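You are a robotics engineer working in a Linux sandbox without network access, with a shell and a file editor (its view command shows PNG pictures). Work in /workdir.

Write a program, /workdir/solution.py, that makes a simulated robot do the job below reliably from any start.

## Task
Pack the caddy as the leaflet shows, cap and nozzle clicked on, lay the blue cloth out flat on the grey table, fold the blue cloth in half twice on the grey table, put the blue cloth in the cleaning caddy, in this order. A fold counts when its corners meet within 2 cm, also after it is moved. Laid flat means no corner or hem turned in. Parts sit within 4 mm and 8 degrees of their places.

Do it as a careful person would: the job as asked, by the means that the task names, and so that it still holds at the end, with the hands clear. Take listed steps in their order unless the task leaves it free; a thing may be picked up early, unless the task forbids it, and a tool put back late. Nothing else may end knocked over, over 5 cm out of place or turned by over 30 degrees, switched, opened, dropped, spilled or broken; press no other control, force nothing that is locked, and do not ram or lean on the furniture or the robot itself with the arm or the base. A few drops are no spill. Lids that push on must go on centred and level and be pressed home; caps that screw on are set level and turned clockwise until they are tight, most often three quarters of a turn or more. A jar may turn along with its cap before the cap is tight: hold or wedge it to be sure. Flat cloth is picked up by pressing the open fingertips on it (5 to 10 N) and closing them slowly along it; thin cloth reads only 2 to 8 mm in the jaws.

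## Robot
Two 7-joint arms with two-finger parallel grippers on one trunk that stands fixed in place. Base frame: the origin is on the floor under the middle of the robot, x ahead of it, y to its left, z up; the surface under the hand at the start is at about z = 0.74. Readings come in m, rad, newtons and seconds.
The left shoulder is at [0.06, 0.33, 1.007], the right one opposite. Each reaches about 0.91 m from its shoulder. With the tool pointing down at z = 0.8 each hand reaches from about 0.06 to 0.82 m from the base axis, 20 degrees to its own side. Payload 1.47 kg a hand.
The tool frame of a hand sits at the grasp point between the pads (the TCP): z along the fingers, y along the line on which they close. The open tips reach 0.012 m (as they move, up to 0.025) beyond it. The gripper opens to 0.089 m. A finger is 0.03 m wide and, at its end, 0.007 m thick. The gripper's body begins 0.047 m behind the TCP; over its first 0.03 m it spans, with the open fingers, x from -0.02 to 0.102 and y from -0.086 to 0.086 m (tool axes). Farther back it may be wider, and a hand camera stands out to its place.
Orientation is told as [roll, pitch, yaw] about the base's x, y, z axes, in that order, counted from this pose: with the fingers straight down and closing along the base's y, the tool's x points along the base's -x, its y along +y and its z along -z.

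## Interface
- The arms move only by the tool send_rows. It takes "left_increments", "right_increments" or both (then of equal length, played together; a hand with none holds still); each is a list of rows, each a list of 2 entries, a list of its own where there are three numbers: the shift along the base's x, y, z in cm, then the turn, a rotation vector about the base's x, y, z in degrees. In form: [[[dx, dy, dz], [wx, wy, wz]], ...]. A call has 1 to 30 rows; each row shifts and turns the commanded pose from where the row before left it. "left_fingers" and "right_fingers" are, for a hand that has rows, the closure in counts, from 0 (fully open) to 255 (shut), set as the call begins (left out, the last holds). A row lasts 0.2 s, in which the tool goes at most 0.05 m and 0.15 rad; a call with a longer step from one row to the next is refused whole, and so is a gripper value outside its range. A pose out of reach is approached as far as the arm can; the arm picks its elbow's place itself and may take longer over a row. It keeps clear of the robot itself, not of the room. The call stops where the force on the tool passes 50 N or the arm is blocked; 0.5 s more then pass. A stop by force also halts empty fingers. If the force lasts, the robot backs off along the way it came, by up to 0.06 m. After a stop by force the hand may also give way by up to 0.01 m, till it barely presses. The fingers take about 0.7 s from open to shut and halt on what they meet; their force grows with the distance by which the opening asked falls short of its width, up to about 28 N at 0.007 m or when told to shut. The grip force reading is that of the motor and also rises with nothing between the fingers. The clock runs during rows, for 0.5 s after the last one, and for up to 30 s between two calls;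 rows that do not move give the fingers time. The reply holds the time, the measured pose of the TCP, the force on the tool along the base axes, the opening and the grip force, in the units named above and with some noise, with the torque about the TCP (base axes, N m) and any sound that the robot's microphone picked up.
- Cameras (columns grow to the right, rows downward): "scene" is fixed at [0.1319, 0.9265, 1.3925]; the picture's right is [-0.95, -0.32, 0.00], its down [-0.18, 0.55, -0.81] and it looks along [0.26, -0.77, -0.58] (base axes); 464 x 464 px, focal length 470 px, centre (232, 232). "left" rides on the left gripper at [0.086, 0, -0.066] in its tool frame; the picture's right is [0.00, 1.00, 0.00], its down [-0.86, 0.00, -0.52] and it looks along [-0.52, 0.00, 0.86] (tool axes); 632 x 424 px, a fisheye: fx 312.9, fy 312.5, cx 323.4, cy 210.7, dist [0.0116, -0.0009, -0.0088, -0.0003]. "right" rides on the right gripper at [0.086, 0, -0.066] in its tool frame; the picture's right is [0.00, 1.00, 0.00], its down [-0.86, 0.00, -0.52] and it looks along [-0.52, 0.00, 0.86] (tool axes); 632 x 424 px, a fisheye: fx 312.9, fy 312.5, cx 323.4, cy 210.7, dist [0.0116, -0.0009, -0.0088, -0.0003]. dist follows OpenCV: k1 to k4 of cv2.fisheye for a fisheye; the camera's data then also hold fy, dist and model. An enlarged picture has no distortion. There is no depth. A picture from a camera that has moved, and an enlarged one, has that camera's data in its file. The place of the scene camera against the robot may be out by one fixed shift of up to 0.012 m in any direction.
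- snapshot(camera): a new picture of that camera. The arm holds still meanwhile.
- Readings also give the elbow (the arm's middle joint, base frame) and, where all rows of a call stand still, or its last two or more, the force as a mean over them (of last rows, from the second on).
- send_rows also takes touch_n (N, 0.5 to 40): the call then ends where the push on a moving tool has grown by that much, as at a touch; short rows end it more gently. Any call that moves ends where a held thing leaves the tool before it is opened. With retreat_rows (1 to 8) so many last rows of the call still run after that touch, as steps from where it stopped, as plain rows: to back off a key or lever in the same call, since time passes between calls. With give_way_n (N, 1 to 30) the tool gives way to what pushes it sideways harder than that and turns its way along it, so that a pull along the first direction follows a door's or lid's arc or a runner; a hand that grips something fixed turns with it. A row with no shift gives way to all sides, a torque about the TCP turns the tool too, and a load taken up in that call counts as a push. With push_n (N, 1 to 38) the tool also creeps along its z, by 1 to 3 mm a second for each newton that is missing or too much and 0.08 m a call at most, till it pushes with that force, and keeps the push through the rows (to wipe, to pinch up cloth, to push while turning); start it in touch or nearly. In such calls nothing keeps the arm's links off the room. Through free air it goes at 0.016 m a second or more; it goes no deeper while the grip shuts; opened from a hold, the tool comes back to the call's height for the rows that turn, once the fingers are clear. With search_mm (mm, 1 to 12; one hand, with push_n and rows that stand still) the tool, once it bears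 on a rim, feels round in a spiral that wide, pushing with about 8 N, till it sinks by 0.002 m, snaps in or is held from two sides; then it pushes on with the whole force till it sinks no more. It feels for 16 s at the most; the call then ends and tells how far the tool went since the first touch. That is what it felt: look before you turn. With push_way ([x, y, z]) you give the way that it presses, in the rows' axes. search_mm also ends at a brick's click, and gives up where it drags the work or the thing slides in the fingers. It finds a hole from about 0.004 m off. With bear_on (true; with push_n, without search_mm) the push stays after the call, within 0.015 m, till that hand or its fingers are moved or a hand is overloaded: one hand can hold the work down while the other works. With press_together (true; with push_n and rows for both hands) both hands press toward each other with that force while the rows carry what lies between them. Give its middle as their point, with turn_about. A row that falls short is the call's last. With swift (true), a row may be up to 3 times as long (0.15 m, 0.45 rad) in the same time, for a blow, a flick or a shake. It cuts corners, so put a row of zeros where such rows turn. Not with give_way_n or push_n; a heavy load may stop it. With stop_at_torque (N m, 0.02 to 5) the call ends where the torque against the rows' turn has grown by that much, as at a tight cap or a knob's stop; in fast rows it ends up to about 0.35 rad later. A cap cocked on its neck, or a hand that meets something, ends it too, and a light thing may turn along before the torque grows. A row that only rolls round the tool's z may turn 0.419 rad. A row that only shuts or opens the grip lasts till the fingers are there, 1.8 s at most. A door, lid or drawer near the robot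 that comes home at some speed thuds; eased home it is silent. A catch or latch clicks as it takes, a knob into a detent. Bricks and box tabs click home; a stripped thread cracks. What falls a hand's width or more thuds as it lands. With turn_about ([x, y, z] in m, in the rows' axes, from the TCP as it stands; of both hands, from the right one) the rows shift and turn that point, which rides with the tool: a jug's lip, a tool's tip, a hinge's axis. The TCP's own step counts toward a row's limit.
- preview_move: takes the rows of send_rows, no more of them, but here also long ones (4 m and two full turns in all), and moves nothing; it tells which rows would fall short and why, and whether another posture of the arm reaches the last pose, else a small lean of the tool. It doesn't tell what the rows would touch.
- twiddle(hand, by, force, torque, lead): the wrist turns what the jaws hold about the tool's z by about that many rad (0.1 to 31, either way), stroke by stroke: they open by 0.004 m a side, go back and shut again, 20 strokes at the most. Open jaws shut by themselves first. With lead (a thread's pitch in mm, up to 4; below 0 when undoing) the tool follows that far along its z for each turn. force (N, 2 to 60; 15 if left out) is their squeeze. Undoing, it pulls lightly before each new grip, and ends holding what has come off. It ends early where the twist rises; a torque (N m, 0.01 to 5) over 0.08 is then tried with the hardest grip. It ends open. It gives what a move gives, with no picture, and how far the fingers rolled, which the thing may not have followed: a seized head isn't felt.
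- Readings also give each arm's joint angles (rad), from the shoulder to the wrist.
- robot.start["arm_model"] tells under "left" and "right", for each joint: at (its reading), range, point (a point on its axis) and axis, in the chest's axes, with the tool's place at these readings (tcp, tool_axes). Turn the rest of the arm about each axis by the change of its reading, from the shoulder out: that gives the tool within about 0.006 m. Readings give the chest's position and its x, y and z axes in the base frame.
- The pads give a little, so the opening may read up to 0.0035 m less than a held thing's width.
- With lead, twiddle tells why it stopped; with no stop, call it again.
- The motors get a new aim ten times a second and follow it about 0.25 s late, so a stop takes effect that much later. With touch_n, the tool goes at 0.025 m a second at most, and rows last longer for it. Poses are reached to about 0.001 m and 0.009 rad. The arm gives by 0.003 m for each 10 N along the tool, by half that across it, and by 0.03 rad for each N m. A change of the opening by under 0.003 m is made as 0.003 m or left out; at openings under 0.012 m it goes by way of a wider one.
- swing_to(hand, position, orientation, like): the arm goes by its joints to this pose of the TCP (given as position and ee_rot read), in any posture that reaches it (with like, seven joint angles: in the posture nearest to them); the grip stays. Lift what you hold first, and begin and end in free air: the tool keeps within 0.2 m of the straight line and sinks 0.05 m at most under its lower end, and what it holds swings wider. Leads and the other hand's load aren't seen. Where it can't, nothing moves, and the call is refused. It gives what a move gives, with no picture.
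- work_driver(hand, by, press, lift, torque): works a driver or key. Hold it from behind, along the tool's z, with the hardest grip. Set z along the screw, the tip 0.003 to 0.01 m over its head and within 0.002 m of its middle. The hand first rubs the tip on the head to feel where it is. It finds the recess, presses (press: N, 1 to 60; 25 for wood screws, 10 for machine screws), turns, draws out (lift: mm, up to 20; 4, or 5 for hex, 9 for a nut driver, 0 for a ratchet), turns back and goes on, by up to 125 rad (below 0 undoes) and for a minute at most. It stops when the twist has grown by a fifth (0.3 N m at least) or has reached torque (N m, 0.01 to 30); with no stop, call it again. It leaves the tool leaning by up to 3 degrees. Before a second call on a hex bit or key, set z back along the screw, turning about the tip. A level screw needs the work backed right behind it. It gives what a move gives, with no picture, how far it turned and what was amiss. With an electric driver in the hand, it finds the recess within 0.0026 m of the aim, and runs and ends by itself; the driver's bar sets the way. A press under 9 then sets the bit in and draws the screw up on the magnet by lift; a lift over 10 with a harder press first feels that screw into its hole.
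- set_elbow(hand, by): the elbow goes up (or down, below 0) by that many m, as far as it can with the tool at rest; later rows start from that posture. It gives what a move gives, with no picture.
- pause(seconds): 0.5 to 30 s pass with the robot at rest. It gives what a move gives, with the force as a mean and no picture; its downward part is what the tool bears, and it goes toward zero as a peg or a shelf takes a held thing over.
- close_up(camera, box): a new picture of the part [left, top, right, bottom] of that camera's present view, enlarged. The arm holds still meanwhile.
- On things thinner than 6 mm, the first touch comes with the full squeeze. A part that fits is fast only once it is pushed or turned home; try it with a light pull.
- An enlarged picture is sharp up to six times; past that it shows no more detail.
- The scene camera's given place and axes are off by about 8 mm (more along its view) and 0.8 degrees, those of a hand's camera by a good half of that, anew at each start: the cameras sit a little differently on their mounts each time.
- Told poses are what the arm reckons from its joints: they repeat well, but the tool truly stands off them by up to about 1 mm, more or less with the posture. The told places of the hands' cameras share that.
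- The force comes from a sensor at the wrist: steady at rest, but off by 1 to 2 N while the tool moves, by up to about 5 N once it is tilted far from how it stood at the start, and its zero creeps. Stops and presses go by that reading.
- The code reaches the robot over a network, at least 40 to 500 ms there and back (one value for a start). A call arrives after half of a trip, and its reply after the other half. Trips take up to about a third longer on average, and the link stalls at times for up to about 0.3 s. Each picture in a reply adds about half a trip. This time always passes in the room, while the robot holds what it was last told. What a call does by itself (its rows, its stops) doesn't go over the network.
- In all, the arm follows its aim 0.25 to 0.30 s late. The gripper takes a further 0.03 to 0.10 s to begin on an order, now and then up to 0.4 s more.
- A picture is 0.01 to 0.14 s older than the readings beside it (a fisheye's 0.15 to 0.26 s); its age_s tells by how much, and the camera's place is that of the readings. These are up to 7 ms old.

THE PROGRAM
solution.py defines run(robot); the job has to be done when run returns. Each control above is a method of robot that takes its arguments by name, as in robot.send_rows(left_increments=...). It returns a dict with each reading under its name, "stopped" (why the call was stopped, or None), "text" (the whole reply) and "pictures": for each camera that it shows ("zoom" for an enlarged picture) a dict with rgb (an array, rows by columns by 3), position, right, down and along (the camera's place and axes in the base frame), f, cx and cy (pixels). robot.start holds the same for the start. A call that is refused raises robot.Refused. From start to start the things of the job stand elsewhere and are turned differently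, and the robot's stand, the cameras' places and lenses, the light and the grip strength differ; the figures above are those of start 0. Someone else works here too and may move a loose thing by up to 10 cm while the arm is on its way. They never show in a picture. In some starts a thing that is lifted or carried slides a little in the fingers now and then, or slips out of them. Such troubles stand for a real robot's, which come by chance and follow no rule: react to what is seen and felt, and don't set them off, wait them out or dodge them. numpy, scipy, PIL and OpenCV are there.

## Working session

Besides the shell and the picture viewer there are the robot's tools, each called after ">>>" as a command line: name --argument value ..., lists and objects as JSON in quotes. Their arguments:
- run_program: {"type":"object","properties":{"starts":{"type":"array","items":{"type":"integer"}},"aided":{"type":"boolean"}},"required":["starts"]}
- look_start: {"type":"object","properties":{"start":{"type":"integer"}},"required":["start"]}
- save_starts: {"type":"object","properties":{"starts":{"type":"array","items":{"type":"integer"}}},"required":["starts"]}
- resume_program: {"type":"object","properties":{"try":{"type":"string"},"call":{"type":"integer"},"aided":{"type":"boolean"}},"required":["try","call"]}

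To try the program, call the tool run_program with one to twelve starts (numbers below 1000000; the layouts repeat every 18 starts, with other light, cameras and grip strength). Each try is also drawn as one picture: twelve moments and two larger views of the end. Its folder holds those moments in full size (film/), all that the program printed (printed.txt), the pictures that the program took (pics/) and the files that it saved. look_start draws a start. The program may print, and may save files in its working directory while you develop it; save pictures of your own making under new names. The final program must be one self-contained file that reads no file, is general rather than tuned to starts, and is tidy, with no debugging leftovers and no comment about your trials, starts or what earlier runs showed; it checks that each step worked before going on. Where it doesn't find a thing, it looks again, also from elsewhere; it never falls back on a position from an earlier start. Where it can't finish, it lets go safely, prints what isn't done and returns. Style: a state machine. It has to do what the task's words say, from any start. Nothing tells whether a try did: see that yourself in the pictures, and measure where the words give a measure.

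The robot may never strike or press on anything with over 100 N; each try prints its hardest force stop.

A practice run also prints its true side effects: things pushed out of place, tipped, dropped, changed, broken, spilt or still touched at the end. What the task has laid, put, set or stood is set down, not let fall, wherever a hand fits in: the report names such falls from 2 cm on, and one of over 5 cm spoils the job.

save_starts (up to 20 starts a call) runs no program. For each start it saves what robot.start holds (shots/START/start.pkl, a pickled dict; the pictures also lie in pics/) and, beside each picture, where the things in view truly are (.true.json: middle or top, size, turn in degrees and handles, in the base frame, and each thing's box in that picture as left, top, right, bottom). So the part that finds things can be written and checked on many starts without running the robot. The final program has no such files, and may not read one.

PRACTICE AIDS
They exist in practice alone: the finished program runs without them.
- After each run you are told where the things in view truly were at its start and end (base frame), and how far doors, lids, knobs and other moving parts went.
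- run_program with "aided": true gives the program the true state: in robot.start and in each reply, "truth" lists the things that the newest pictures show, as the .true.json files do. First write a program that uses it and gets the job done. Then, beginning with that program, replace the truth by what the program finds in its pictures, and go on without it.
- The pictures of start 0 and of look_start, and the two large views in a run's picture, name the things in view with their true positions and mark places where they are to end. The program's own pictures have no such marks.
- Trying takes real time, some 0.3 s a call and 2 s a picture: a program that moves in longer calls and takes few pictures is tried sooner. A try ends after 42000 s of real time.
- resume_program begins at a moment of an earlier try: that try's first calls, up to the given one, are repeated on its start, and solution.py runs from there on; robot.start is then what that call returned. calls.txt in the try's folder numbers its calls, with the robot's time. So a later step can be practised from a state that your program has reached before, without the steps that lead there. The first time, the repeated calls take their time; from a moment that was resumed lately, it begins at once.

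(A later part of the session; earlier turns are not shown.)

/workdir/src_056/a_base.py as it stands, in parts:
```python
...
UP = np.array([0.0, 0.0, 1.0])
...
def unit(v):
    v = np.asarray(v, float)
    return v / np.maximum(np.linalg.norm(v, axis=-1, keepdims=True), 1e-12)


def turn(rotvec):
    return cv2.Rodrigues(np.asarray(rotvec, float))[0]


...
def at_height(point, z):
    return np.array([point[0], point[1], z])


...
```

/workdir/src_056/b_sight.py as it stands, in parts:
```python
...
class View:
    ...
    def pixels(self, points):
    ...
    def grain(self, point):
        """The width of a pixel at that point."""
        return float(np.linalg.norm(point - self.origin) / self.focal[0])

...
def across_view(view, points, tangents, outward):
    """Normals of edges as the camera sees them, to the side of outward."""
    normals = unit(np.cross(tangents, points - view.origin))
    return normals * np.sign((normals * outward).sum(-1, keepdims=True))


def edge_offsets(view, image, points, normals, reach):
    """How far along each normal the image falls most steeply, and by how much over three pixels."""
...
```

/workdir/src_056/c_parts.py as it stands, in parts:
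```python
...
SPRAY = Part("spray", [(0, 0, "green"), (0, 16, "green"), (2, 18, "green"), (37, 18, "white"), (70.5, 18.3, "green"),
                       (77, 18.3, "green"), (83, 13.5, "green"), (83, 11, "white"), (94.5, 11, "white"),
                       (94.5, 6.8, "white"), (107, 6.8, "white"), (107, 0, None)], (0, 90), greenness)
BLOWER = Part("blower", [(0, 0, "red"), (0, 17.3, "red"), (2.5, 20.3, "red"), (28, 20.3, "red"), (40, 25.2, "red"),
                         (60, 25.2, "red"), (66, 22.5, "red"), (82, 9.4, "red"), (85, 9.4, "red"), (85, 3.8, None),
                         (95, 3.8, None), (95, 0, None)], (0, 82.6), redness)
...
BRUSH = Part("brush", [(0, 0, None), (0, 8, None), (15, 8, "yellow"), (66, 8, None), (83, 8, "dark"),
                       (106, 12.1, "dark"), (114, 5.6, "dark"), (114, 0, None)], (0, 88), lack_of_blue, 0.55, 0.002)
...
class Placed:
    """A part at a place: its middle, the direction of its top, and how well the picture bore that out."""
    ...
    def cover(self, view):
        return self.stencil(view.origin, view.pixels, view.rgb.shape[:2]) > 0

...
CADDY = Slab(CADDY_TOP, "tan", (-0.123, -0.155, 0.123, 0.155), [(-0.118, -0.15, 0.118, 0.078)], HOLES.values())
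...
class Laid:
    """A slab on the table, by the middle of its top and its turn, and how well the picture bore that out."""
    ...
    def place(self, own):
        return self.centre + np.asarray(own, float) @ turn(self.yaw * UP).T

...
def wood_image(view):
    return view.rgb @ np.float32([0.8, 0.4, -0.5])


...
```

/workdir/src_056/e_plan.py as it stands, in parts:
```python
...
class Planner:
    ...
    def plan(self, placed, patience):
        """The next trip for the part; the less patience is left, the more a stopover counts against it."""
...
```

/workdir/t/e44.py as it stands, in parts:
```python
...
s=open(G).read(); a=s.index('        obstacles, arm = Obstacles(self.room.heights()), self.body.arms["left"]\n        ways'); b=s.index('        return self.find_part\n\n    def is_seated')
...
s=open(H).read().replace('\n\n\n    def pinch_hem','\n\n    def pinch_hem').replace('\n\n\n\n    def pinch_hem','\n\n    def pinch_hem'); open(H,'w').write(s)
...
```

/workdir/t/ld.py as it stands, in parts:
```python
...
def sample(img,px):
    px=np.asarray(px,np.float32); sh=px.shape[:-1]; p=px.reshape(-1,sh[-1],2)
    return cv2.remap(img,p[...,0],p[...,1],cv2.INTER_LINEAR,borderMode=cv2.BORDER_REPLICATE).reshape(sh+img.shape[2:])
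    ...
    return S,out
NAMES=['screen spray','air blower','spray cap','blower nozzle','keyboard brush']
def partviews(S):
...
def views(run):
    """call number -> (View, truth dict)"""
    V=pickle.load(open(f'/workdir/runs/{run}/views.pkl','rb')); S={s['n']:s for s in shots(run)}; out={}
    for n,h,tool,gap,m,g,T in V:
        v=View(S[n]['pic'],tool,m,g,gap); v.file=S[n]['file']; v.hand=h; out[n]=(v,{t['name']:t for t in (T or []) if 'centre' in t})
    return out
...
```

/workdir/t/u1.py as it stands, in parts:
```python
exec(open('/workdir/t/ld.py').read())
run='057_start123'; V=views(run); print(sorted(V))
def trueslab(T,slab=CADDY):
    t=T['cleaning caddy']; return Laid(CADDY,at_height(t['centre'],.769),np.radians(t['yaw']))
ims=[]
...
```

View /workdir/v/a.png

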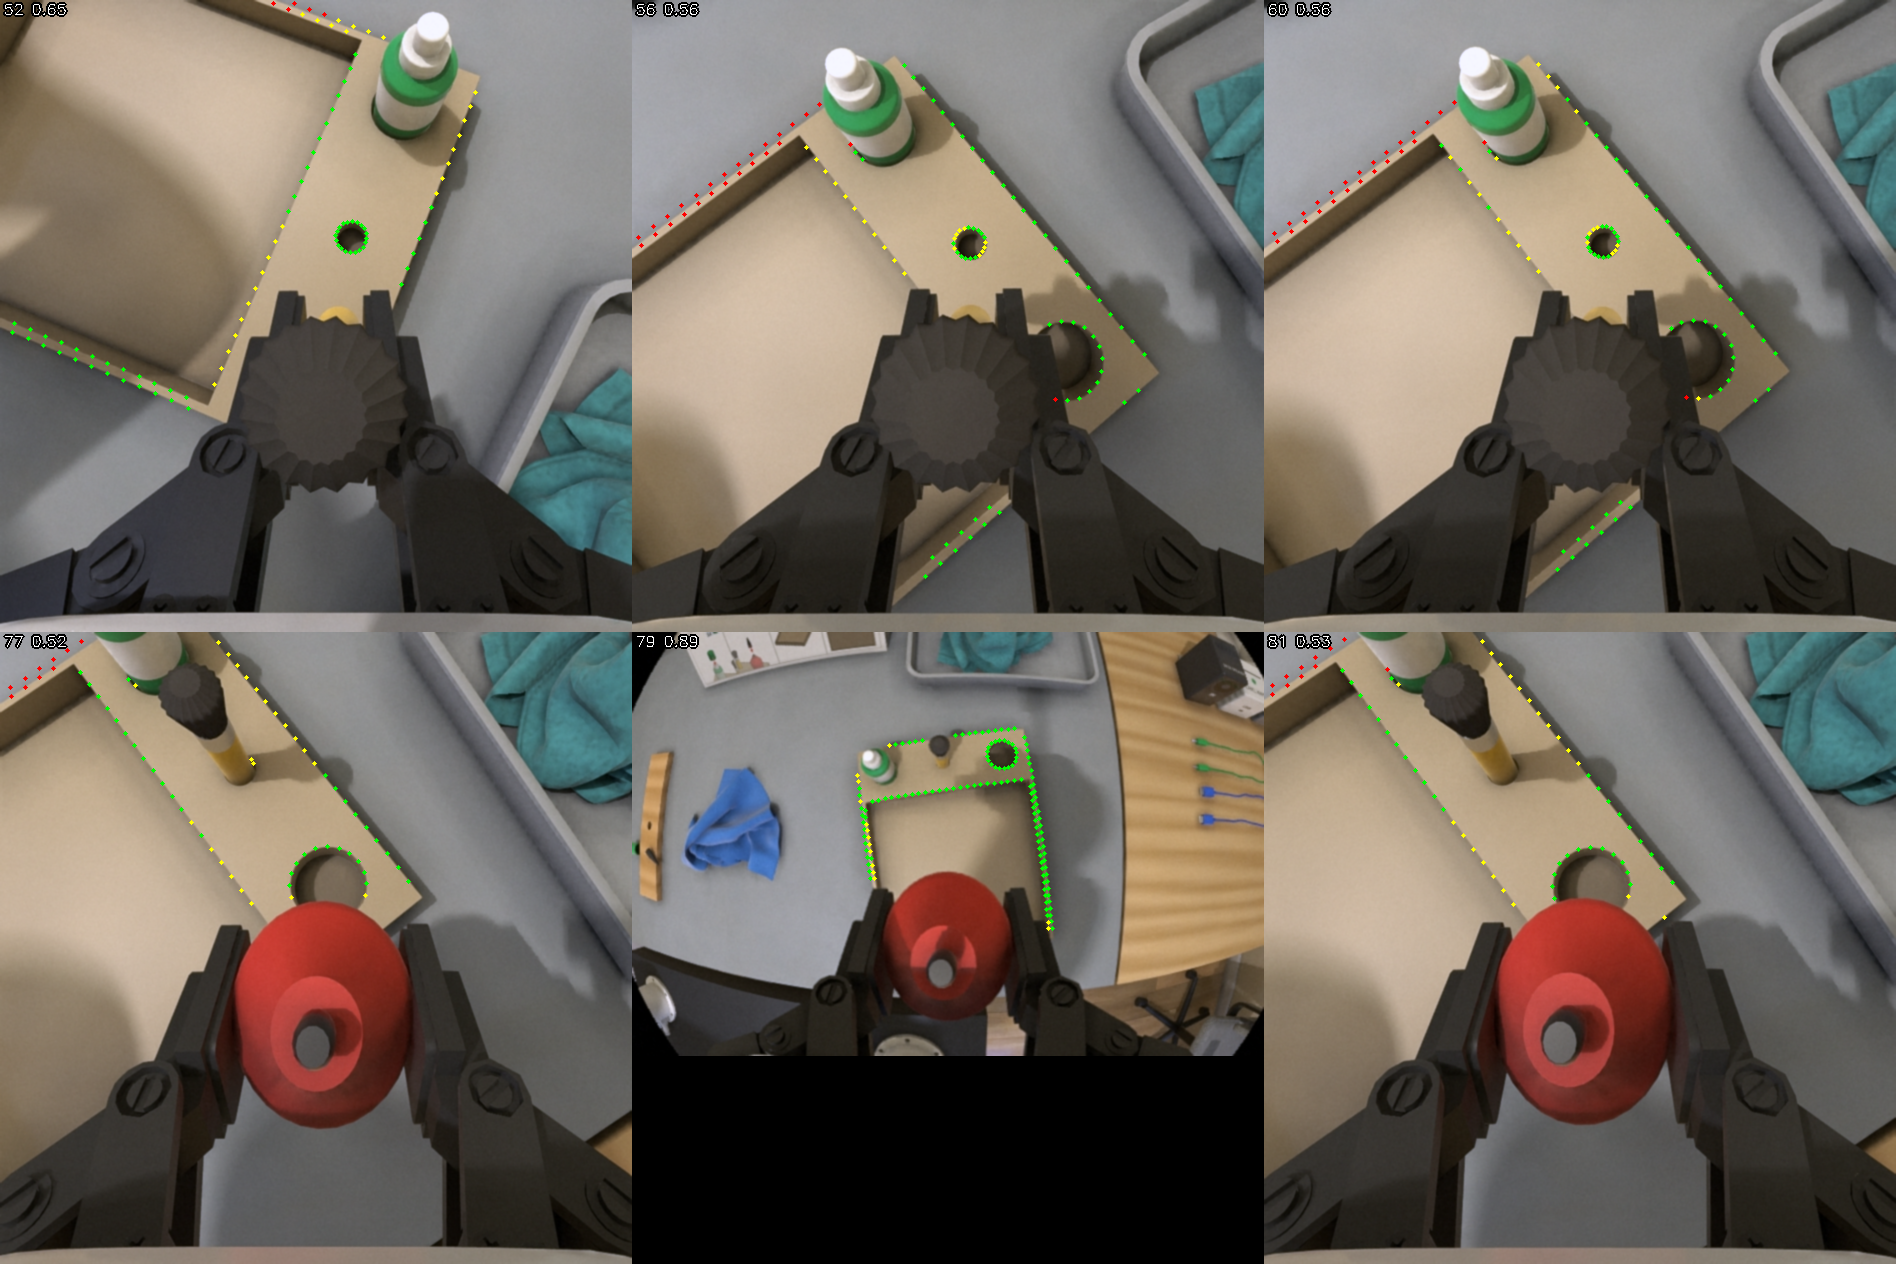

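```bash
cd /workdir && cat > t/u2.py <<'EOF'
exec(open('/workdir/t/ld.py').read())
import copy
from scipy.optimize import least_squares
run=sys.argv[1]; V=views(run); ns=[int(a) for a in sys.argv[2].split(',')]
def trueslab(T):
    t=T['cleaning caddy']; return Laid(CADDY,at_height(t['centre'],.769),np.radians(t['yaw']))
def adj(v,m):
    w=copy.copy(v); R=v.tool[1]; w.origin=v.origin+R@m[:3]; w.axes=v.axes@turn(R@m[3:6]).T; w.focal=v.focal*(1+m[6]); return w
H={}
for n in ns:
    v,T=V[n]; hidden=np.zeros(v.rgb.shape[:2],bool)
    for nm,p in (('screen spray',SPRAY),('keyboard brush',BRUSH),('air blower',BLOWER)):
        if nm in T and T[nm]['tilt']<20: hidden|=cv2.dilate(np.uint8(Placed(p,np.array(T[nm]['centre']),UP).cover(v)),np.ones((9,9)))>0
    H[n]=hidden|v.fingers
base=trueslab(V[ns[0]][1]); 
for name,sp in (('mount',[.01]*3+[.02]*3+[1e-6]),('focal',[1e-6]*6+[.05]),('both',[.01]*3+[.02]*3+[.05])):
    x=np.zeros(10); spread=np.r_[sp,.001,.001,.01]
    for reach in (.005,.004,.003,.002,.0015,.0015):
        obs=[]
        laid=Laid(CADDY,base.centre+[x[7],x[8],0],base.yaw+x[9])
        for n in ns:
            v=adj(V[n][0],x); shown=v.sample(H[n],laid.place(CADDY.edge_points))<.5
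            pts,out=laid.place(CADDY.edge_points[shown]),CADDY.edge_outward[shown]@turn(laid.yaw*UP).T
            nr=across_view(v,pts,np.cross(UP,out),out); off,fall=edge_offsets(v,wood_image(v),pts,nr,max(reach,2*v.grain(laid.centre)))
            ok=fall>.05; px=v.pixels(pts+off[:,None]*nr); d=unit(v.pixels(pts+.001*nr)-v.pixels(pts))
            obs.append((n,CADDY.edge_points[shown][ok],px[ok],d[ok],shown.sum()))
        def res(x):
            l=Laid(CADDY,base.centre+[x[7],x[8],0],base.yaw+x[9])
            return np.concatenate([((adj(V[n][0],x).pixels(l.place(P))-px)*d).sum(1) for n,P,px,d,_ in obs]+[x/spread*.5])
        r=least_squares(res,x,loss='soft_l1',f_scale=.5,x_scale=np.maximum(spread,1e-4)); x=r.x
    e=res(x)[:-10]
    print(name,'shift',(1000*x[:3]).round(1),'turn',np.degrees(x[3:6]).round(2),'f %.2f%%'%(100*x[6]),'caddy',(1000*x[7:9]).round(1),'rms %.2f med %.2f'%(e.std(),np.median(abs(e))),len(e),sum(o[-1] for o in obs))
EOF
python3 t/u2.py 057_start123 77,79,81,83,85; python3 t/u2.py 057_start123 54,56,58,60; python3 t/u2.py 057_start123 10,18; cat runs/057_start123/pics/006_right.json; cat start0/pics/000_right.json
```

```text
mount shift [ 2.3  6.2 -1.3] turn [ 1.1   0.3  -0.59] f 0.00% caddy [ 2.2 -3.4] rms 0.37 med 0.22 467 468
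focal shift [ 0.  0. -0.] turn [0. 0. 0.] f -1.13% caddy [-0.7 -2.6] rms 0.69 med 0.37 460 460
both shift [ 1.6  4.1 -3.9] turn [ 0.67  0.38 -0.29] f 0.50% caddy [ 0.9 -3. ] rms 0.36 med 0.20 467 468
mount shift [ 1.9  5.1 -1.5] turn [ 1.09  0.48 -0.68] f 0.00% caddy [ 3.2 -2.7] rms 0.26 med 0.18 591 601
focal shift [-0. -0. -0.] turn [ 0. -0.  0.] f -1.01% caddy [-0.8 -2.1] rms 0.54 med 0.35 592 602
both shift [ 0.7  4.  -3.6] turn [ 0.65  0.54 -0.22] f 0.32% caddy [ 1.6 -2.8] rms 0.27 med 0.18 592 602
mount shift [-0.5  4.8 -1.5] turn [ 0.46  0.33 -0.26] f 0.00% caddy [-0.1 -6.2] rms 0.26 med 0.18 442 444
focal shift [0. 0. 0.] turn [0. 0. 0.] f 0.00% caddy [-0.8 -3. ] rms 0.66 med 0.50 440 445
both shift [-0.3  4.6 -1.6] turn [ 0.44  0.33 -0.24] f 0.05% caddy [ 0.1 -6. ] rms 0.26 med 0.18 442 444
{"position": [0.5697, -0.2195, 1.1584], "right": [0.0006, -1.0, 0.0024], "down": [-1.0, -0.0006, -0.0049], "along": [0.0049, -0.0024, -1.0], "f": 312.9, "cx": 323.4, "cy": 210.7, "fy": 312.5, "dist": [0.0116, -0.0009, -0.0088, -0.0003], "model": "fisheye", "age_s": 0.229}{"position": [0.3097, -0.2394, 1.1107], "right": [-0.0004, 1.0, -0.0013], "down": [0.8559, 0.001, 0.5172], "along": [0.5172, -0.001, -0.8559], "f": 312.9, "cx": 323.4, "cy": 210.7, "fy": 312.5, "dist": [0.0116, -0.0009, -0.0088, -0.0003], "model": "fisheye", "age_s": 0.177}
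```

```bash
cd /workdir && cat > t/nz2.py <<'EOF'
import glob,re,numpy as np,sys
part=sys.argv[1] if len(sys.argv)>1 else 'nozzle'
rows=[]
for f in sorted(glob.glob('runs/0[45]*/log.txt')):
    L=open(f).read().split('\n'); base=held=None; plan=''
    for i,l in enumerate(L):
        if l.startswith('      plan'): plan=l
        m=re.search(r'seat True.*base \w+ .*ERR\[(.*?)\] T(\d+)',l)
        if m: base=np.array(m[1].split(),float); bt=int(m[2])
        m=re.search(r'held nominal %s .*?ERR\[(.*?)\] T(\d+) \| fit %s s([\d.]+) .*?ERR\[(.*?)\]'%(part,part),l)
        if m: held=np.array((m[4] if float(m[3])>.45 else m[1]).split(),float); ht=int(m[2]); used=float(m[3])
        if 'SEAT_PART '+part in l and base is not None and held is not None:
            seg=[]
            for x in L[i+1:]:
                if re.match(r'#\d+ t=',x): break
                seg.append(x)
            pr=[x for x in seg if x.startswith('      press')]
            dn=[x for x in seg if x.startswith('      down')]
            if not pr: continue
            first='True' in pr[0] or (len(pr)>1 and 'press 2 ' in pr[1] and 'True' in pr[1]); anyc='True' in pr[-1]
            d=(held-base)[:2]
            rows.append((np.linalg.norm(d),f[5:-8],l.split('|')[1][1],plan.split()[2],held[:2],base[:2],ht,bt,dn[0].split()[1],first,anyc,used)); base=held=None
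for r in sorted(rows,key=lambda r:r[0]): print('%.1f'%r[0],*r[1:])
EOF
python3 t/nz2.py nozzle
```

```text
0.1 045_start36 r g-45/13 [-0.7 -0. ] [-0.7  0.1] 1 0 10.3 True True 0.17
0.2 048_start74 l g-45/13 [0.4 0.2] [ 0.4 -0. ] 2 0 9.2 False False 0.25
0.2 047_start63 l g-45/13 [-1.1 -1.7] [-1.3 -1.8] 1 0 10.4 True True 0.28
0.2 049_start56 l g-45/13 [0.5 0.2] [0.4 0.4] 0 0 9.9 True True 0.25
0.3 047_start68 r g-45/13 [ 0.1 -0. ] [-0.1  0.2] 1 0 9.5 True True 0.24
0.3 049_start29 r g100/12 [0.3 0.9] [0.1 0.7] 1 0 9.4 True True 0.34
0.3 048_start86 r g-45/13 [-0.3 -0.3] [-0.6 -0.4] 2 0 10.1 True True 0.19
0.4 045_start42 r g-45/13 [ 0.9 -0.2] [ 0.6 -0.5] 1 0 8.4 True True 0.2
0.4 048_start82 r g-45/13 [ 0.2 -0.2] [0.4 0.2] 1 0 10.4 True True 0.24
0.5 045_start38 l g-45/13 [-0.3  0.3] [-0.6  0.7] 1 0 10.2 False True 0.19
0.5 047_start61 r g-45/13 [-0.2  0.1] [-0.7  0.1] 1 0 9.4 True True 0.25
0.5 047_start64 r g-45/13 [ 0.1 -0. ] [0.6 0.1] 2 0 10.0 True True 0.31
0.5 049_start22 r g-45/13 [-0.2 -0. ] [-0.1 -0.5] 1 0 12.5 False False 0.12
0.6 048_start77 l g-45/13 [0.7 1.3] [1.3 1.5] 1 0 9.1 True True 0.19
0.6 055_start118 r g-45/13 [-0.1  0.2] [-0.3  0.8] 1 0 11.5 True True 0.37
0.6 047_start58 r g-45/13 [-0.3  0.1] [0.2 0.5] 1 0 9.7 True True 0.26
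0.7 045_start53 r g-45/13 [-0.1 -0.3] [0.5 0. ] 1 0 10.0 True True 0.22
0.7 055_start115 r g-45/13 [0.1 0.1] [-0.2 -0.5] 1 0 12.3 True True 0.12
0.7 055_start119 r g-45/13 [0.3 0.4] [0.9 0.7] 1 0 9.9 True True 0.16
0.7 048_start73 r g-45/13 [-0.3 -0.2] [ 0.4 -0.1] 1 0 11.8 True True 0.2
0.7 048_start80 r g-45/13 [ 0.7 -0.3] [ 0.9 -1. ] 1 0 9.4 True True 0.08
0.8 055_start116 r g-45/13 [-0.1 -0.3] [-0.6 -0.9] 1 0 10.0 True True 0.18
0.8 047_start59 l g-45/13 [-0.2 -0.3] [ 0.2 -1. ] 1 0 10.7 True True 0.14
0.8 048_start75 r g-45/13 [ 0.6 -0.4] [ 0. -1.] 1 0 10.5 True True 0.18
1.0 055_start120 r g-45/13 [-0.1  0.7] [ 0.3 -0.2] 1 0 11.5 True True 0.06
1.0 045_start52 r g-45/13 [0.2 0.1] [ 0.2 -0.9] 0 0 10.8 True True 0.14
1.0 049_start39 r g-45/13 [ 0.3 -0.2] [-0.7 -0.2] 4 0 13.1 True True 0.11
1.0 049_start43 r g-45/13 [-0.3 -0.1] [-0.4  0.9] 1 0 11.5 True True 0.16
1.0 047_start54 r g-45/13 [0.4 0.2] [-0.6  0.4] 1 0 10.6 True True 0.26
1.0 048_start89 r g-45/13 [-0.4 -0.1] [0.6 0.2] 2 0 10.9 True True 0.26
1.0 049_start25 l g-45/13 [ 1.  -0.8] [0.7 0.2] 0 0 9.7 False True 0.24
1.0 055_start112 r g-45/13 [-0.7  0.1] [ 0.3 -0.2] 1 0 10.0 True True 0.26
1.1 053_start101 r g-45/13 [0.8 0.1] [0.7 1.2] 1 0 10.6 True True 0.11
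1.2 049_start21 r g-45/13 [ 0.7 -0.4] [ 0.3 -1.5] 3 0 9.7 True True 0.2
1.2 048_start72 r g-45/13 [-0.   0.6] [ 0.4 -0.5] 1 0 12.7 True True 0.23
1.2 049_start24 r g-45/13 [0.8 0.5] [1.  1.7] 1 0 11.3 True True 0.14
1.3 055_start101 r g100/32 [-0.2 -0.3] [0.8 0.6] 2 0 14.2 False False 0.27
1.4 049_start49 r g-45/13 [-0.6  0.3] [ 0.7 -0.3] 1 0 10.4 True True 0.23
1.4 055_start121 r g-45/13 [-0.6 -0.1] [0.  1.2] 1 0 11.5 False False 0.2
1.5 047_start57 r g-45/13 [ 0.6 -0.7] [-0.5  0.3] 3 0 9.3 True True 0.36
1.5 055_start122 l g100/32 [1.6 0.5] [0.1 0.8] 1 0 14.2 False False 0.45
1.6 047_start67 r g-45/13 [-0.1 -0.5] [-1.1  0.7] 0 0 10.7 True True 0.37
1.6 049_start31 r g-45/13 [-0.8 -0.4] [0.7 0.1] 1 0 10.2 True True 0.21
1.6 045_start51 r g-45/13 [-0.   0.1] [ 1.6 -0.1] 3 0 13.5 False False 0.14
1.6 048_start88 r g-45/13 [ 0.8 -0.6] [-0.8 -0.3] 1 0 13.3 True True 0.08
1.7 045_start50 l g100/32 [-0.9 -0.8] [-0.2  0.7] 0 0 11.1 True True 0.51
1.7 049_start65 r g-45/13 [-0.5 -0.1] [0.6 1.2] 1 0 10.5 True True 0.17
1.7 055_start113 l g-45/13 [0.1 0.5] [-1.  -0.8] 1 0 11.2 False False 0.11
1.7 045_start39 r g-45/13 [1.  0.3] [-0.  -1.1] 4 0 15.0 False False 0.06
1.8 048_start84 r g-45/13 [0.  1.3] [-0.4 -0.5] 4 0 10.9 True True 0.18
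2.1 045_start47 r g-45/13 [-0.1 -1.5] [0.8 0.4] 0 0 12.7 True True 0.1
2.2 049_start33 r g-45/13 [-0.7  0.5] [-1.8 -1.4] 1 0 13.7 True True 0.11
2.3 048_start78 r g-45/13 [-0.5  1. ] [ 1.  -0.7] 1 0 11.0 False False 0.16
2.6 045_start48 r g-45/13 [-0.1  1. ] [-1.  -1.4] 3 0 12.0 True True 0.21
2.7 055_start117 l g-45/13 [-1.  -0.5] [-2.5 -2.7] 1 0 12.0 False False 0.19
2.9 047_start69 r g-45/13 [-1.4 -2.4] [-0.8  0.4] 1 0 13.0 False False 0.14
2.9 057_start131 l g-45/13 [-0.   1.1] [ 0.4 -1.8] 2 0 12.1 False False 0.26
3.4 055_start114 r g-45/13 [-0.8  3.5] [0.8 0.5] 2 0 11.3 False False 0.21
```

```bash
cd /workdir && cat src/h_fold.py
```

```text
# ---------------------------------------------------------------- folding the cloth

STEPS = ("pack the caddy", "lay the cloth out flat", "fold the cloth once", "fold the cloth twice",
         "put the cloth in the caddy")


class Folder(Packer):
    """The states that lay the cloth flat, fold it twice and put it in the caddy."""

    def __init__(self, robot):
        super().__init__(robot)
        self.hem = self.quad = self.flap = self.open_side = self.overhanging = None
        self.pinches, self.lower_corners, self.misleading = {}, {}, []
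        self.cloth_centre, self.skew, self.steps_done = np.array([0.44, 0.0, TABLE]), 0.0, 0

    def after_packing(self):
        self.steps_done = 1
        if self.room.cloth.any():
            self.cloth_centre = GRID[self.room.cloth].mean(0)
        return self.find_corners

    def go(self, routes, step=Body.STEP, gap=None, **options):
        gaps = None if gap is None else dict.fromkeys(routes, gap)
        return self.body.follow(self.body.through(routes, step), gaps, **options)

    def shift(self, hands, shifts, step=Body.STEP, gap=None, **options):
        """Moves the hands through places that are given from where each of them is."""
        routes = {hand: [(self.body.at(hand) + shift, None) for shift in shifts] for hand in hands}
        return self.go(routes, step, gap, **options)

    def holds_cloth(self, hands):
        return all(0.0008 < self.body.gap(hand) < 0.016 for hand in hands)

    def planner(self):
        return ClothPlanner(self.body, self.room)

    def outline(self, hand, point, radius):
        return Outline(self.cameras.look(hand, point + radius * SPOKES, 0.0))

    def note_cloth(self, outline):
        """Takes the cloth's place from an outline, and tells whether that is where it was expected."""
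        before = self.cloth_centre
        if outline.area > 0.005:
            self.cloth_centre = at_height(outline.points.mean(0), TABLE)
            self.room.cloth = paint(np.zeros(GRID.shape[:2], np.float32), outline.points, 1) > 0
        return outline.area > 0.005 and np.linalg.norm(self.cloth_centre - before) < 0.06

    def look_at_folded(self, radius):
        """The cloth's four sides as seen from straight above; the other hand meanwhile looks where the caddy is."""
        for _ in range(3):
            x, y, _ = self.cloth_centre
            caddy = self.room.slabs[CADDY].centre
            self.travel({"left": overhead(max(x, 0.32), y, 0.99 + radius, 20),
                         "right": overhead(caddy[0], min(caddy[1], y - 0.33))}, gaps=BOTH_OPEN)
            outline = self.outline("left", self.cloth_centre, radius)
            if outline.seen.mean() < 0.9:
                outline = Outline(self.cameras.look("left"))
            if self.note_cloth(outline):
                break
        self.see_slab(CADDY, self.cameras.look("right"))
        return outline.quad

    def hover(self, poses, gap=FULL_GAP):
        """Takes the hands over those poses; if the arms get in each other's way, the farther hand goes first."""
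        goals = {hand: (at_height(p, 0.86), R) for hand, (p, R) in poses.items()}
        return (self.travel(goals, gaps=dict.fromkeys(goals, gap))
                or all(self.travel({hand: goals[hand]}) for hand in sorted(goals, key=lambda hand: -goals[hand][0][0])))

    def see_pinch(self, hand, pinch, within):
        return self.outline(hand, pinch.point, within + 0.045).pinch_near(pinch, within)

    def still_there(self, hand, corner):
        """Whether a close look shows a corner of the folded cloth where it was."""
        points = self.outline(hand, corner.point, 0.07).points
        return np.linalg.norm(points[(points @ corner.outward).argmax()] - corner.point) < 0.025

    def trust(self, pinch):
        """A place's score, less for each time that a try near it came to nothing."""
        return pinch.score - 0.5 * sum(np.linalg.norm(pinch.point - point) < 0.015 for point in self.misleading)

    def find_corners(self):
        """Looks at the crumpled cloth from both sides, and picks two places on one hem to lift it by."""
        self.attempt("find two corners of the cloth", 12)
        x, y, _ = self.cloth_centre
        x = max(min(x, GRID[self.room.cloth, 0].min(initial=1) + 0.12), 0.34)
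        self.room.cloth_top, self.steps_done = TABLE + 0.075, 1
        self.travel({hand: overhead(x, y + 0.15 * side, 1.14, 22) for hand, side in SIDE.items()}, gaps=BOTH_OPEN)
        wide = {hand: self.cameras.look(hand) for hand in HANDS}
        self.see_slab(CADDY, wide["right"])
        self.see_slab(BOARD, wide["left"])
        whole = max((Outline(view) for view in wide.values()), key=lambda outline: outline.area)
        if not self.note_cloth(whole):
            return self.find_corners if whole.area > 0.005 else self.find_cloth
        planner = self.planner()
        cramped = planner.flat_place(1)[1] < 0.006
        if cramped and BOARD in self.room.slabs and not self.attempts["make room for the cloth"]:
            return self.widen_gap
        outlines = {hand: Outline(self.cameras.look(hand, whole.points[::10], 0.02)) for hand in HANDS}
        return self.choose_hem(planner, outlines)

    def whole_hems(self, outlines):
        """Pairs of corners, with how likely each is the two ends of a hem that runs counter-clockwise (1)
        or clockwise (-1) from the right hand's to the left hand's."""
        outline = outlines["left"]
        for left, right, way in product(*(outlines[hand].corners[:5] for hand in HANDS), (1, -1)):
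            start, apart = outline.index_of(right.point), np.linalg.norm(left.point - right.point)
            length = way * (outline.index_of(left.point) - start) % len(outline.points)
            if 250 < length < 400 and 0.15 < apart < CLOTH_SIDE + 0.02 and left.point[1] > right.point[1] - 0.08:
                pinches = {"left": left.pinch(left.edges[int(way < 0)]),
                           "right": right.pinch(right.edges[int(way > 0)])}
                trusts, straight = [self.trust(pinch) for pinch in pinches.values()], apart > max(0.32, length / 1100)
                wheeled = abs(unit(left.point - right.point)[0])
                merit = (min(trusts) + 0.3 * sum(trusts) + (0.6 - 0.6 * wheeled if straight else -0.3 - 0.6 * (way < 0))
                         - 50 * max(outline.hollow(start, way * length) - 0.012, 0) - 0.02 * max(length - 365, 0))
                yield merit, way, pinches, 0.135

    def part_hems(self, outlines):
        """Corners, each with a place some way along a hem that leads off from it, and how likely that hem is free."""
        for (hand, outline), way in product(outlines.items(), (1, -1)):
            spin = -SIDE[hand] * way
            for corner, length in product(outline.corners[:3], range(150, 300, 10)):
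                start = outline.index_of(corner.point)
                held, short = corner.pinch(corner.edges[int(spin > 0)]), outline.hem_at(start + spin * length, spin)
                if short and (held.point - short.point)[1] * SIDE[hand] > -0.05:
                    merit = (self.trust(held) + self.trust(short) + length / 400 + 0.3 - 0.4 * (way < 0)
                             - 40 * max(outline.hollow(start, spin * length) - 0.005, 0))
                    yield 0.2 * merit, way, {hand: held, other(hand): short}, max(0.0004 * length, 0.08)

    def choose_hem(self, planner, outlines):
        """Takes the likeliest hem that the hands can get at and lift, and finds where it is to be laid;
        the cloth is first drawn clear where the only good ones lie too close to something."""
        places, crowded = {}, None
        hems = sorted([*self.whole_hems(outlines), *self.part_hems(outlines)], key=lambda hem: -hem[0])
        for merit, way, pinches, half in hems[:80]:
            if crowded and merit < 0.9:
                break
            short_hand = next((hand for hand in HANDS if not pinches[hand].at_corner), None)
            if way not in places:
                places[way], _ = planner.flat_place(way)
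            self.hem, self.pinches = replace(places[way], half=half, short_hand=short_hand), pinches
            poses, _ = holding_poses(pinches)
            routes = {hand: [pinches[hand].pose()] + route for hand, route in hoisting(poses, self.hem).items()}
            if hands_apart(poses) > 0.025 and planner.ease([routes], 0.04, 0.11)[0] > 0.02:
                return self.take_hem
            free = {hand: pinch for hand, pinch in pinches.items() if planner.free_run(*pinch.pose(), np.zeros((1, 3)))}
            if len(free) == 1 and merit > 0.33 and not crowded and self.attempts["draw the cloth clear"] < 3:
                crowded = self.hem, free
        if crowded is None:
            return self.find_corners
        self.hem, self.pinches = crowded
        return self.draw_clear

    def draw_clear(self):
        """Presses the fingertips on the place that is free, and draws the cloth towards that hand's side."""
        self.attempt("draw the cloth clear", 3)
        (hand, pinch), = self.pinches.items()
        p, R = pinch.pose(0.02, -0.008)
        towards = unit(SIDE[hand] * self.hem.line + 2 * (self.hem.middle - self.cloth_centre))
        shifts = np.linspace(0, 0.085, 18)[:, None] * towards
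        way = shifts[max(self.planner().free_run(p, R, shifts) - 1, 0)]
        if self.hover({hand: (p, R)}, 0.02) and self.see_pinch(hand, pinch, 0.025):
            self.go({hand: [(p + z * UP, R) for z in (0.06, 0.03, 0.008)]}, 0.02)
            self.go({hand: [(p, R)] * 3}, push_n=5)
            self.shift([hand], [way], 0.008, push_n=5)
            self.shift([hand], [0.02 * UP, 0.08 * UP], 0.02)
            self.cloth_centre = self.cloth_centre + way / 2
        return self.find_corners

    def find_cloth(self):
        x, y = LOOKOUTS[self.attempt("find the cloth", 6) % len(LOOKOUTS)]
        self.note_cloth(Outline(self.look_down_on(x, y)))
        return self.find_corners

    def widen_gap(self):
        """Pushes the end of the board that is in the cloth's way a little aside."""
        self.attempt("make room for the cloth", 1)
        board = self.room.slabs[BOARD]
        side = np.sign(board.own(self.room.slabs[CADDY].centre)[0])
        self.push_board(side, {along: 5 * board.place([0, along, 0])[1] for along in (-0.11, -0.08, 0.08, 0.11)}, 0.06)
        return self.find_corners

    def pinch_hem(self, pinches):
        """Pinches those places after a close look, and tells whether all are then held; if not, none is."""
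        todo = {hand: pinch for hand, pinch in pinches.items() if not self.holds_cloth([hand])}
        for gap, outside, within in ((0.04, 0.005, 0.025), (0.05, 0.01, 0.04)):
            if not self.hover({hand: pinch.pose() for hand, pinch in todo.items()}, gap):
                break
            seen = {hand: self.see_pinch(hand, pinch, within) for hand, pinch in todo.items()}
            if None in seen.values():
                self.misleading += [todo[hand].point for hand in todo if seen[hand] is None]
                break
            poses = {hand: pinch.pose(gap, outside) for hand, pinch in seen.items()}
            self.go({hand: [(p + z * UP, R) for z in (0.06, 0.03, 0.008)] for hand, (p, R) in poses.items()}, 0.02)
            self.go({hand: [pose] * 3 for hand, pose in poses.items()}, push_n=7)
            self.shift(seen, [0.0005 * UP] * 2, gap=0)
            todo = {hand: seen[hand] for hand in seen if not self.holds_cloth([hand])}
            if not todo:
                return True
            self.shift(todo, [0.02 * UP, 0.06 * UP], 0.02)
        self.misleading += [pinch.point for pinch in todo.values()]
        for hand in set(pinches) - set(todo):
            self.body.move(hand, at_height(self.body.at(hand), 0.803), step=0.02)
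            self.let_cloth_go([hand], pinches[hand].out)
        return False

    def let_cloth_go(self, hands, out):
        """Opens while moving outward, so that the pinched pleat unrolls."""
        self.shift(hands, [0.05 * out, 0.05 * out + 0.03 * UP], 0.025, 0.05)

    def take_hem(self):
        poses, first = holding_poses(self.pinches)
        if first is not None:
            if not self.pinch_hem({first: self.pinches[first]}):
                return self.find_corners
            self.shift([first], [poses[first][0] - self.pinches[first].pose()[0]], 0.02)
        return self.hang_cloth if self.pinch_hem(self.pinches) else self.find_corners

    def hang_cloth(self):
        """Lifts the cloth till it hangs free, and stretches the hem between the hands; one that is held short of
        a corner is to be laid that much less to that side."""
        tries = self.attempt("lay the cloth flat", 7)
        self.go(hoisting({hand: self.body.pose(hand) for hand in HANDS}, self.hem))
        self.go(replace(self.hem, half=0.175).routes(LAYING[:1]), touch_n=2)
        self.hem.half = np.linalg.norm(self.body.at("left") - self.body.at("right")) / 2 - 0.002
        aside = SIDE.get(self.hem.short_hand, 0) * (self.hem.half - Hem.half)
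        self.hem.middle = self.hem.middle + aside * self.hem.line
        return self.brush_out if tries > 2 and tries % 2 else self.draw_out

    def brush_out(self):
        """Drags the lower hem over the table on its other face, which opens a corner that stays turned under."""
        self.go(self.hem.routes(BRUSHING[:1] * 4), 0.035)
        self.go(self.hem.routes(BRUSHING[1:] + LAYING[:1] * 4), 0.03)
        return self.draw_out

    def draw_out(self):
        """Draws the hanging cloth out over the table, and lets its hem go."""
        self.go(self.hem.routes(LAYING), 0.035)
        self.let_cloth_go(HANDS, self.hem.out)
        self.cloth_centre, self.misleading = self.hem.middle, []
        return self.check_flat

    def check_flat(self):
        self.quad = self.look_at_folded(0.24)
        if self.quad is None or not self.quad.is_flat(0.009 + 0.0015 * self.attempts["lay the cloth flat"]):
            return self.find_corners
        self.room.cloth_top, self.steps_done = TABLE + 0.03, 2
        return self.first_fold

    def first_fold(self):
        """Lifts the cloth by a hem, and turns it so that the hands can later take an end of the strip side by side."""
        self.attempt("fold the cloth", 5)
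        planner = self.planner()
        self.hem = planner.strip_place()
        out = planner.side_to_lift(self.quad, self.hem)
        self.skew = self.quad.skew(out)
        if not self.pinch_hem(self.quad.pinches(out)):
            return self.check_flat
        self.hem.half = np.linalg.norm(self.body.at("left") - self.body.at("right")) / 2
        self.go(peeling({hand: self.body.pose(hand) for hand in HANDS}, self.quad.centre, self.hem), 0.035)
        return self.lay_half

    def lay_half(self):
        """Drags the lower hem over the table till its corners trail, lays half of the cloth down and looks where they
        lie; it is lifted again if one of them is turned in."""
        hem, tries = self.hem, self.attempt("lay half of the cloth down", 15)
        self.body.still(HANDS, 2)
        self.go(hem.routes(HALVING[1:]), 0.03)
        if not self.holds_cloth(HANDS):
            return self.put_cloth_down
        self.lower_corners, whole = {}, True
        for hand, side in SIDE.items():
            expected = Corner(hem.middle + side * CLOTH_SIDE / 2 * hem.line, np.array([-hem.out, -side * hem.line]))
            outline = self.outline(hand, expected.point, 0.09)
            seen = outline.square_corner(expected, 0.05)
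            self.lower_corners[hand] = (seen or expected).point
            whole &= seen is not None and outline.distance_to(seen.point) < 0.013
        if whole or tries % 3 == 0:
            return self.close_first_fold
        self.go(hem.routes([(-0.1, 0.95), (0.0, 1.1), HALVING[0]]), 0.035)
        return self.lay_half

    def put_cloth_down(self):
        """Lets a cloth that one hand has lost down on the table, to be laid out anew."""
        self.go({hand: [(at_height(self.body.at(hand), 0.815), None)] for hand in HANDS}, 0.03)
        self.let_cloth_go(HANDS, self.hem.out)
        self.cloth_centre = self.hem.middle
        return self.find_corners

    def close_first_fold(self):
        """Brings the held corners down on the lower ones, sharing the cloth's skew out along and across."""
        targets = [self.lower_corners[hand] + self.skew / 2 * (side * self.hem.out + self.hem.line)
                   - side * INSET * self.hem.line for hand, side in SIDE.items()]
        line = unit(at_height(targets[0] - targets[1], 0))
        self.hem = Hem(np.mean(targets, axis=0), line, np.cross(UP, line), self.hem.half)
        self.go(self.hem.routes([(-0.057, 0.825), (-0.045, 0.81)]), 0.02)
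        self.let_cloth_go(HANDS, self.hem.out)
        self.cloth_centre, self.open_side = self.hem.middle - CLOTH_SIDE / 4 * self.hem.out, self.hem.out
        return self.check_first_fold

    def check_first_fold(self):
        self.quad = self.look_at_folded(0.22)
        if self.quad is None or not self.quad.measures(CLOTH_SIDE + 0.004, CLOTH_SIDE / 2, 0.022):
            return self.find_corners
        self.steps_done, self.open_side = 3, self.quad.normal(self.open_side)
        return self.second_fold

    def second_fold(self):
        """Ploughs up both layers at the far end, with the outer fingers on the table."""
        self.attempt("fold the cloth again", 6)
        end, gap = self.quad.normal(np.cross(UP, self.open_side)), 0.048
        corner, across = self.quad.corner(self.open_side + 2 * end), np.cross(end, UP)
        lean = turn(np.radians(4) * np.cross(UP, end))
        tips = {hand: (at_height(place + 0.005 * end, TABLE + 0.0003), lean @ tool_axes(azimuth_of(camera)))
                for hand, (place, camera) in side_by_side(corner.point, end, across).items()}
        poses = {hand: (by_tip(tip, R, gap, end), R) for hand, (tip, R) in tips.items()}
        self.hover({hand: (p + (0.02 if hand == "right" else 0.1) * R[:, 0], R) for hand, (p, R) in poses.items()})
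        if not self.still_there("right", corner):
            return self.check_first_fold
        sinking = {hand: [(p + z * UP, R) for z in (0.07, 0.012, 0.003)] for hand, (p, R) in poses.items()}
        self.go(sinking, 0.025, gap)
        if not all(self.body.is_at(hand, p + 0.003 * UP, R, 0.006) for hand, (p, R) in poses.items()):
            self.shift(HANDS, [0.08 * UP])
            return self.check_first_fold
        self.go({hand: [(p - 0.001 * UP, R)] * 3 for hand, (p, R) in poses.items()}, push_n=5)
        for share in (2 / 3, 1 / 3):
            self.shift(HANDS, [-gap / 6 * end], gap=share * gap, push_n=5)
        self.shift(HANDS, [-0.005 * end + 0.001 * UP] * 2, gap=0)
        if not self.holds_cloth(HANDS):
            self.shift(HANDS, [np.zeros(3), 0.02 * end + 0.01 * UP, 0.02 * end + 0.06 * UP], 0.02, 0.03)
            return self.check_first_fold
        self.flap = (corner, end)
        return self.close_second_fold

    def close_second_fold(self):
        """Turns the end over, looks whether the strip has slid meanwhile, and wipes the held hems on to the near ones.
        The flap draws in sideways as it unrolls, so it is carried a little towards the open side."""
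        corner, end = self.flap
        across, target = np.cross(end, UP), self.quad.corner(self.open_side - 2 * end)
        goal = target.point + 0.045 * end + ((self.body.at("right") - corner.point) @ across + 0.004) * across
        way = at_height(goal - self.body.at("right"), 0)
        arc = ((0.02, 0.02), (0.2, 0.09), (0.5, 0.12), (0.8, 0.075))
        self.shift(HANDS, [share * way + z * UP for share, z in arc], 0.025)
        seen = self.outline("right", target.point, 0.08).square_corner(target, 0.03) or target
        way = at_height(goal + (seen.point - target.point) @ end * end, 0.781) - self.body.at("right")
        self.shift(HANDS, [way + 0.012 * end + 0.015 * UP, way], 0.02)
        self.shift(HANDS, [-0.065 * end, -0.07 * end + 0.03 * UP], 0.02, 0.03)
        poses = {hand: self.body.pose(hand) for hand in HANDS}
        self.go({hand: [(p + 0.06 * R[:, 0] + 0.07 * UP, R)] for hand, (p, R) in poses.items()})
        self.cloth_centre = target.point + CLOTH_SIDE / 4 * (end - across)
        return self.check_second_fold

    def check_second_fold(self):
        self.quad = self.look_at_folded(0.15)
        if self.quad is None or not self.quad.measures(CLOTH_SIDE / 2 + 0.003, CLOTH_SIDE / 2 + 0.003, 0.025):
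            return self.find_corners
        self.steps_done, self.open_side = 4, self.quad.normal(self.open_side)
        return self.push_to_edge

    def open_corner(self):
        """The corner of the twice folded cloth at which its own four corners lie."""
        return self.quad.corner(self.open_side + np.cross(self.open_side, UP))

    def push_to_edge(self):
        """The right hand's lower pad waits below the table's edge, and the left hand's open fingers push the folded
        cloth by its far side till its open corner stands out over that pad."""
        self.attempt("bring the cloth to the table's edge", 6)
        corner, forward = self.open_corner().point, self.quad.normal(np.cross(self.open_side, UP))
        back = np.mean([self.quad.corner(side * self.open_side - forward).point for side in (1, -1)], axis=0)
        touch = at_height(back - 0.011 * forward, TABLE + tip_length(FULL_GAP) + 0.0015)
        R = tool_axes(azimuth_of(-forward))

        def short_of_edge(point, x=NEAR_EDGE - OVERHANG):
            return max((x - point[0]) / forward[0], 0) * forward

        def waiting(y, z=TABLE - 0.0195):
            return under_edge(NEAR_EDGE - 0.006, y + 0.011, z)

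        beside = (corner + short_of_edge(corner))[1] - 0.04
        if not self.travel({"left": (at_height(touch - 0.016 * forward, 0.86), R), "right": waiting(beside, 0.82)},
                           gaps={"left": FULL_GAP, "right": 0.08}):
            return self.check_second_fold
        if not self.still_there("left", self.quad.corner(self.open_side - forward)):
            return self.check_second_fold
        sinking = [under_edge(NEAR_EDGE - 0.009, beside, TABLE + z) for z in (0.015, -0.005)] + [waiting(beside)] * 2
        self.go({"left": [(touch - 0.016 * forward + z * UP, R) for z in (0.02, 0.002, 0, 0)], "right": sinking}, 0.02)
        push = short_of_edge(corner, NEAR_EDGE + 0.005)
        for _ in range(4):
            touch, corner = touch + push, corner + push
            step = 0.012 if push[0] < -0.03 else 0.005
            self.go({"right": [waiting((corner + short_of_edge(corner))[1])], "left": [(touch, R)]}, step)
            self.cloth_centre = corner + CLOTH_SIDE / 4 * (-forward - self.open_side)
            corner = self.see_overhang(corner)
            if corner is None:
                break
            push = short_of_edge(corner)
            if push[0] > -0.002:
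                self.overhanging = corner
                return self.take_folded
        return self.leave_edge

    def see_overhang(self, expected):
        """The open corner as the right hand sees it from the side: how near the layers reach, and how far to the right.
        Only what is close to the cloth's bulk counts, since the table's narrow rim may look blue too."""
        view = self.cameras.look("right", expected, 0.05)
        blue = np.uint8(view.coloured("blue"))
        blue, bulk = (cv2.morphologyEx(blue, cv2.MORPH_OPEN, np.ones((width, width))) for width in (3, 13))
        points = view.on_level(np.argwhere(blue & cv2.dilate(bulk, np.ones((41, 41))))[:, ::-1], CLOTH_LEVEL)
        points = points[np.linalg.norm(points - expected, axis=1) < 0.05]
        if len(points) < 100:
            return None
        x = points[:, 0].min()
        return np.array([x, points[points[:, 0] < x + 0.02, 1].min(), CLOTH_LEVEL])

    def leave_edge(self):
        """Takes the hands up from the table's edge and apart, to look at the folded cloth anew."""
        left, right = (self.body.at(hand) for hand in HANDS)
        self.go({"left": [(left + [0.004, 0, 0.004], None), (at_height(left, 0.87), None),
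                          (at_height(left + [0, 0.1, 0], 0.95), None)],
                 "right": [(right + [-0.004, 0, 0.004], None), (at_height(right - [0.004, 0, 0], 0.87), None),
                           (at_height(right + [0.1, -0.08, 0], 0.95), tool_axes(-np.pi / 2))]}, 0.025)
        return self.check_second_fold

    def take_folded(self):
        """Raises the pad under the open corner, slides it in while the left hand holds against, and takes the four
        layers by their faces; then lifts a little and looks whether one of them has stayed behind."""
        tries, corner = self.attempt("pick up the folded cloth", 4), self.overhanging
        y, inside = corner[1] + 0.011, (NEAR_EDGE + 0.007, corner[1] + 0.011, TABLE + 0.005, 38)
        rising = [(NEAR_EDGE - 0.006, y, TABLE + z, lean) for z, lean in ((-0.019, 30), (-0.004, 33), (0.004, 38))]
        self.go({"right": [under_edge(*station) for station in rising + [inside]]}, 0.005)
        if not self.body.is_at("right", *under_edge(*inside), 0.004):
            return self.leave_edge
        for gap in (0.055, 0.035, 0.018, 0.0):
            self.go({"right": [under_edge(*inside, max(gap, 0.006))]}, gap=gap)
        self.shift(["left"], [[0.012, 0, 0], [0.012, 0, 0.1]], 0.025)
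        p, R = self.body.pose("right")
        self.go({"right": [(p + [0.004, 0, 0.02], R), (p + [0.035, 0.012, 0.07], R)]}, 0.015)
        patch = corner + box_points((0.008, 0.022), (0.006, 0.018), (0, 0), 0.003)
        view = self.cameras.look("right", corner, 0.06)
        left_behind = tries <= 2 and np.nanmean(view.sample(view.coloured("blue"), patch)) > 0.5
        if self.holds_cloth(["right"]) and not left_behind:
            return self.hoist_folded
        self.go({"right": [(p + [0.012, 0, 0.02], R), (p + [0.008, 0, 0.003], R)]}, 0.015)
        self.shift(["right"], [np.zeros(3), [-0.03, 0, 0.012], [-0.04, 0, 0.08]], 0.015, 0.04)
        return self.leave_edge

    def hoist_folded(self):
        """Lifts the cloth till it hangs by that corner."""
        p, R = self.body.pose("right")
        self.travel({"left": overhead(*LOOKOUTS[0])})
        hanging = p + [0.085, 0, 0.23]
        self.go({"right": [(p + [0.035, 0, 0.06], R), (hanging, tool_axes(-np.pi / 2)),
                           (at_height(hanging, STOWING[0][1]), None)]}, 0.03)
        return self.stow_folded

    def stow_folded(self):
        """Carries the cloth to the caddy, looks whether that is still in its place, and draws it into the tray."""
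        self.attempt("find the caddy's tray", 6)
        (route, way), before = self.planner().stowing(), self.room.slabs[CADDY].place(CADDY.outline)
        self.body.follow({"right": self.body.rows_along("right", self.body.way_round("right", *route[0]), 0.035)})
        self.body.still(["right"], 2)
        if not self.holds_cloth(["right"]):
            return self.find_corners
        view = self.cameras.look("right")
        self.confirm_slab(CADDY, view, view.coloured("blue")) or self.see_slab(CADDY, view)
        if np.abs(self.room.slabs[CADDY].place(CADDY.outline) - before).max() > 0.012:
            return self.stow_folded
        self.go({"right": route}, 0.025)
        if not self.body.is_at("right", *route[-1], 0.015):
            raise GiveUp("the hand doesn't get down into the caddy's tray")
        self.shift(["right"], [0.012 * way + 0.004 * UP, 0.03 * way + 0.03 * UP, 0.03 * way + 0.08 * UP], 0.015, 0.035)
        return self.check_stowed

    def check_stowed(self):
        """Looks whether the cloth lies within the tray and still has its folded size."""
        caddy = self.room.slabs[CADDY]
        tray = caddy.place(CADDY.pockets[0].mean(0))
        self.travel({"right": overhead(*tray[:2], 1.1, 20)}, gaps={"right": FULL_GAP})
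        outline = Outline(self.cameras.look("right", tray + 0.17 * SPOKES, 0.0), HOLE_FLOOR + 0.008)
        own = caddy.own(outline.points[::10])
        beyond = np.abs(own - CADDY.pockets[0].mean(0)) - np.ptp(CADDY.pockets[0], axis=0) / 2
        if outline.area < 0.7 * (CLOTH_SIDE / 2) ** 2 or beyond[:, :2].max() > 0.015:
            raise GiveUp("the cloth doesn't lie within the caddy's tray")
        self.steps_done = 5
        return self.finish

    def finish(self):
        for hand in HANDS:
            self.park(hand)

    def let_everything_go(self):
        """Lowers what the hands hold till it rests on something, opens them and takes them clear."""
        for hand in (hand for hand in HANDS if 0.0008 < self.body.gap(hand) < 0.055 and self.body.grips(hand)):
            self.body.move(hand, at_height(self.body.at(hand), LOW), step=0.01, touch_n=3)
            self.let_go(hand, FULL_GAP)
        self.finish()
```

```bash
cd /workdir && ls runs/056_start129/pics | grep png | tail -32 | tr '\n' ' '; echo; ls runs/056_start130/pics | grep png | tail -36 | tr '\n' ' '
```

```text
109_left.png 113_zoom.png 124_zoom.png 130_zoom.png 132_zoom.png 145_zoom.png 168_zoom.png 191_zoom.png 194_left.png 195_right.png 196_zoom.png 197_zoom.png 199_zoom.png 200_zoom.png 211_zoom.png 212_right.png 214_zoom.png 215_zoom.png 223_zoom.png 224_zoom.png 228_zoom.png 229_right.png 231_zoom.png 239_zoom.png 244_zoom.png 245_right.png 249_zoom.png 252_zoom.png 254_zoom.png 262_zoom.png 268_right.png 272_zoom.png 
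163_zoom.png 166_zoom.png 175_zoom.png 178_left.png 179_right.png 180_zoom.png 181_zoom.png 183_zoom.png 190_zoom.png 200_zoom.png 201_right.png 203_left.png 204_right.png 205_zoom.png 206_zoom.png 208_zoom.png 209_zoom.png 219_zoom.png 220_right.png 223_zoom.png 224_zoom.png 231_zoom.png 232_zoom.png 237_zoom.png 238_right.png 240_zoom.png 248_zoom.png 253_zoom.png 254_right.png 257_zoom.png 261_zoom.png 263_zoom.png 265_zoom.png 273_zoom.png 279_right.png 283_zoom.png 
```

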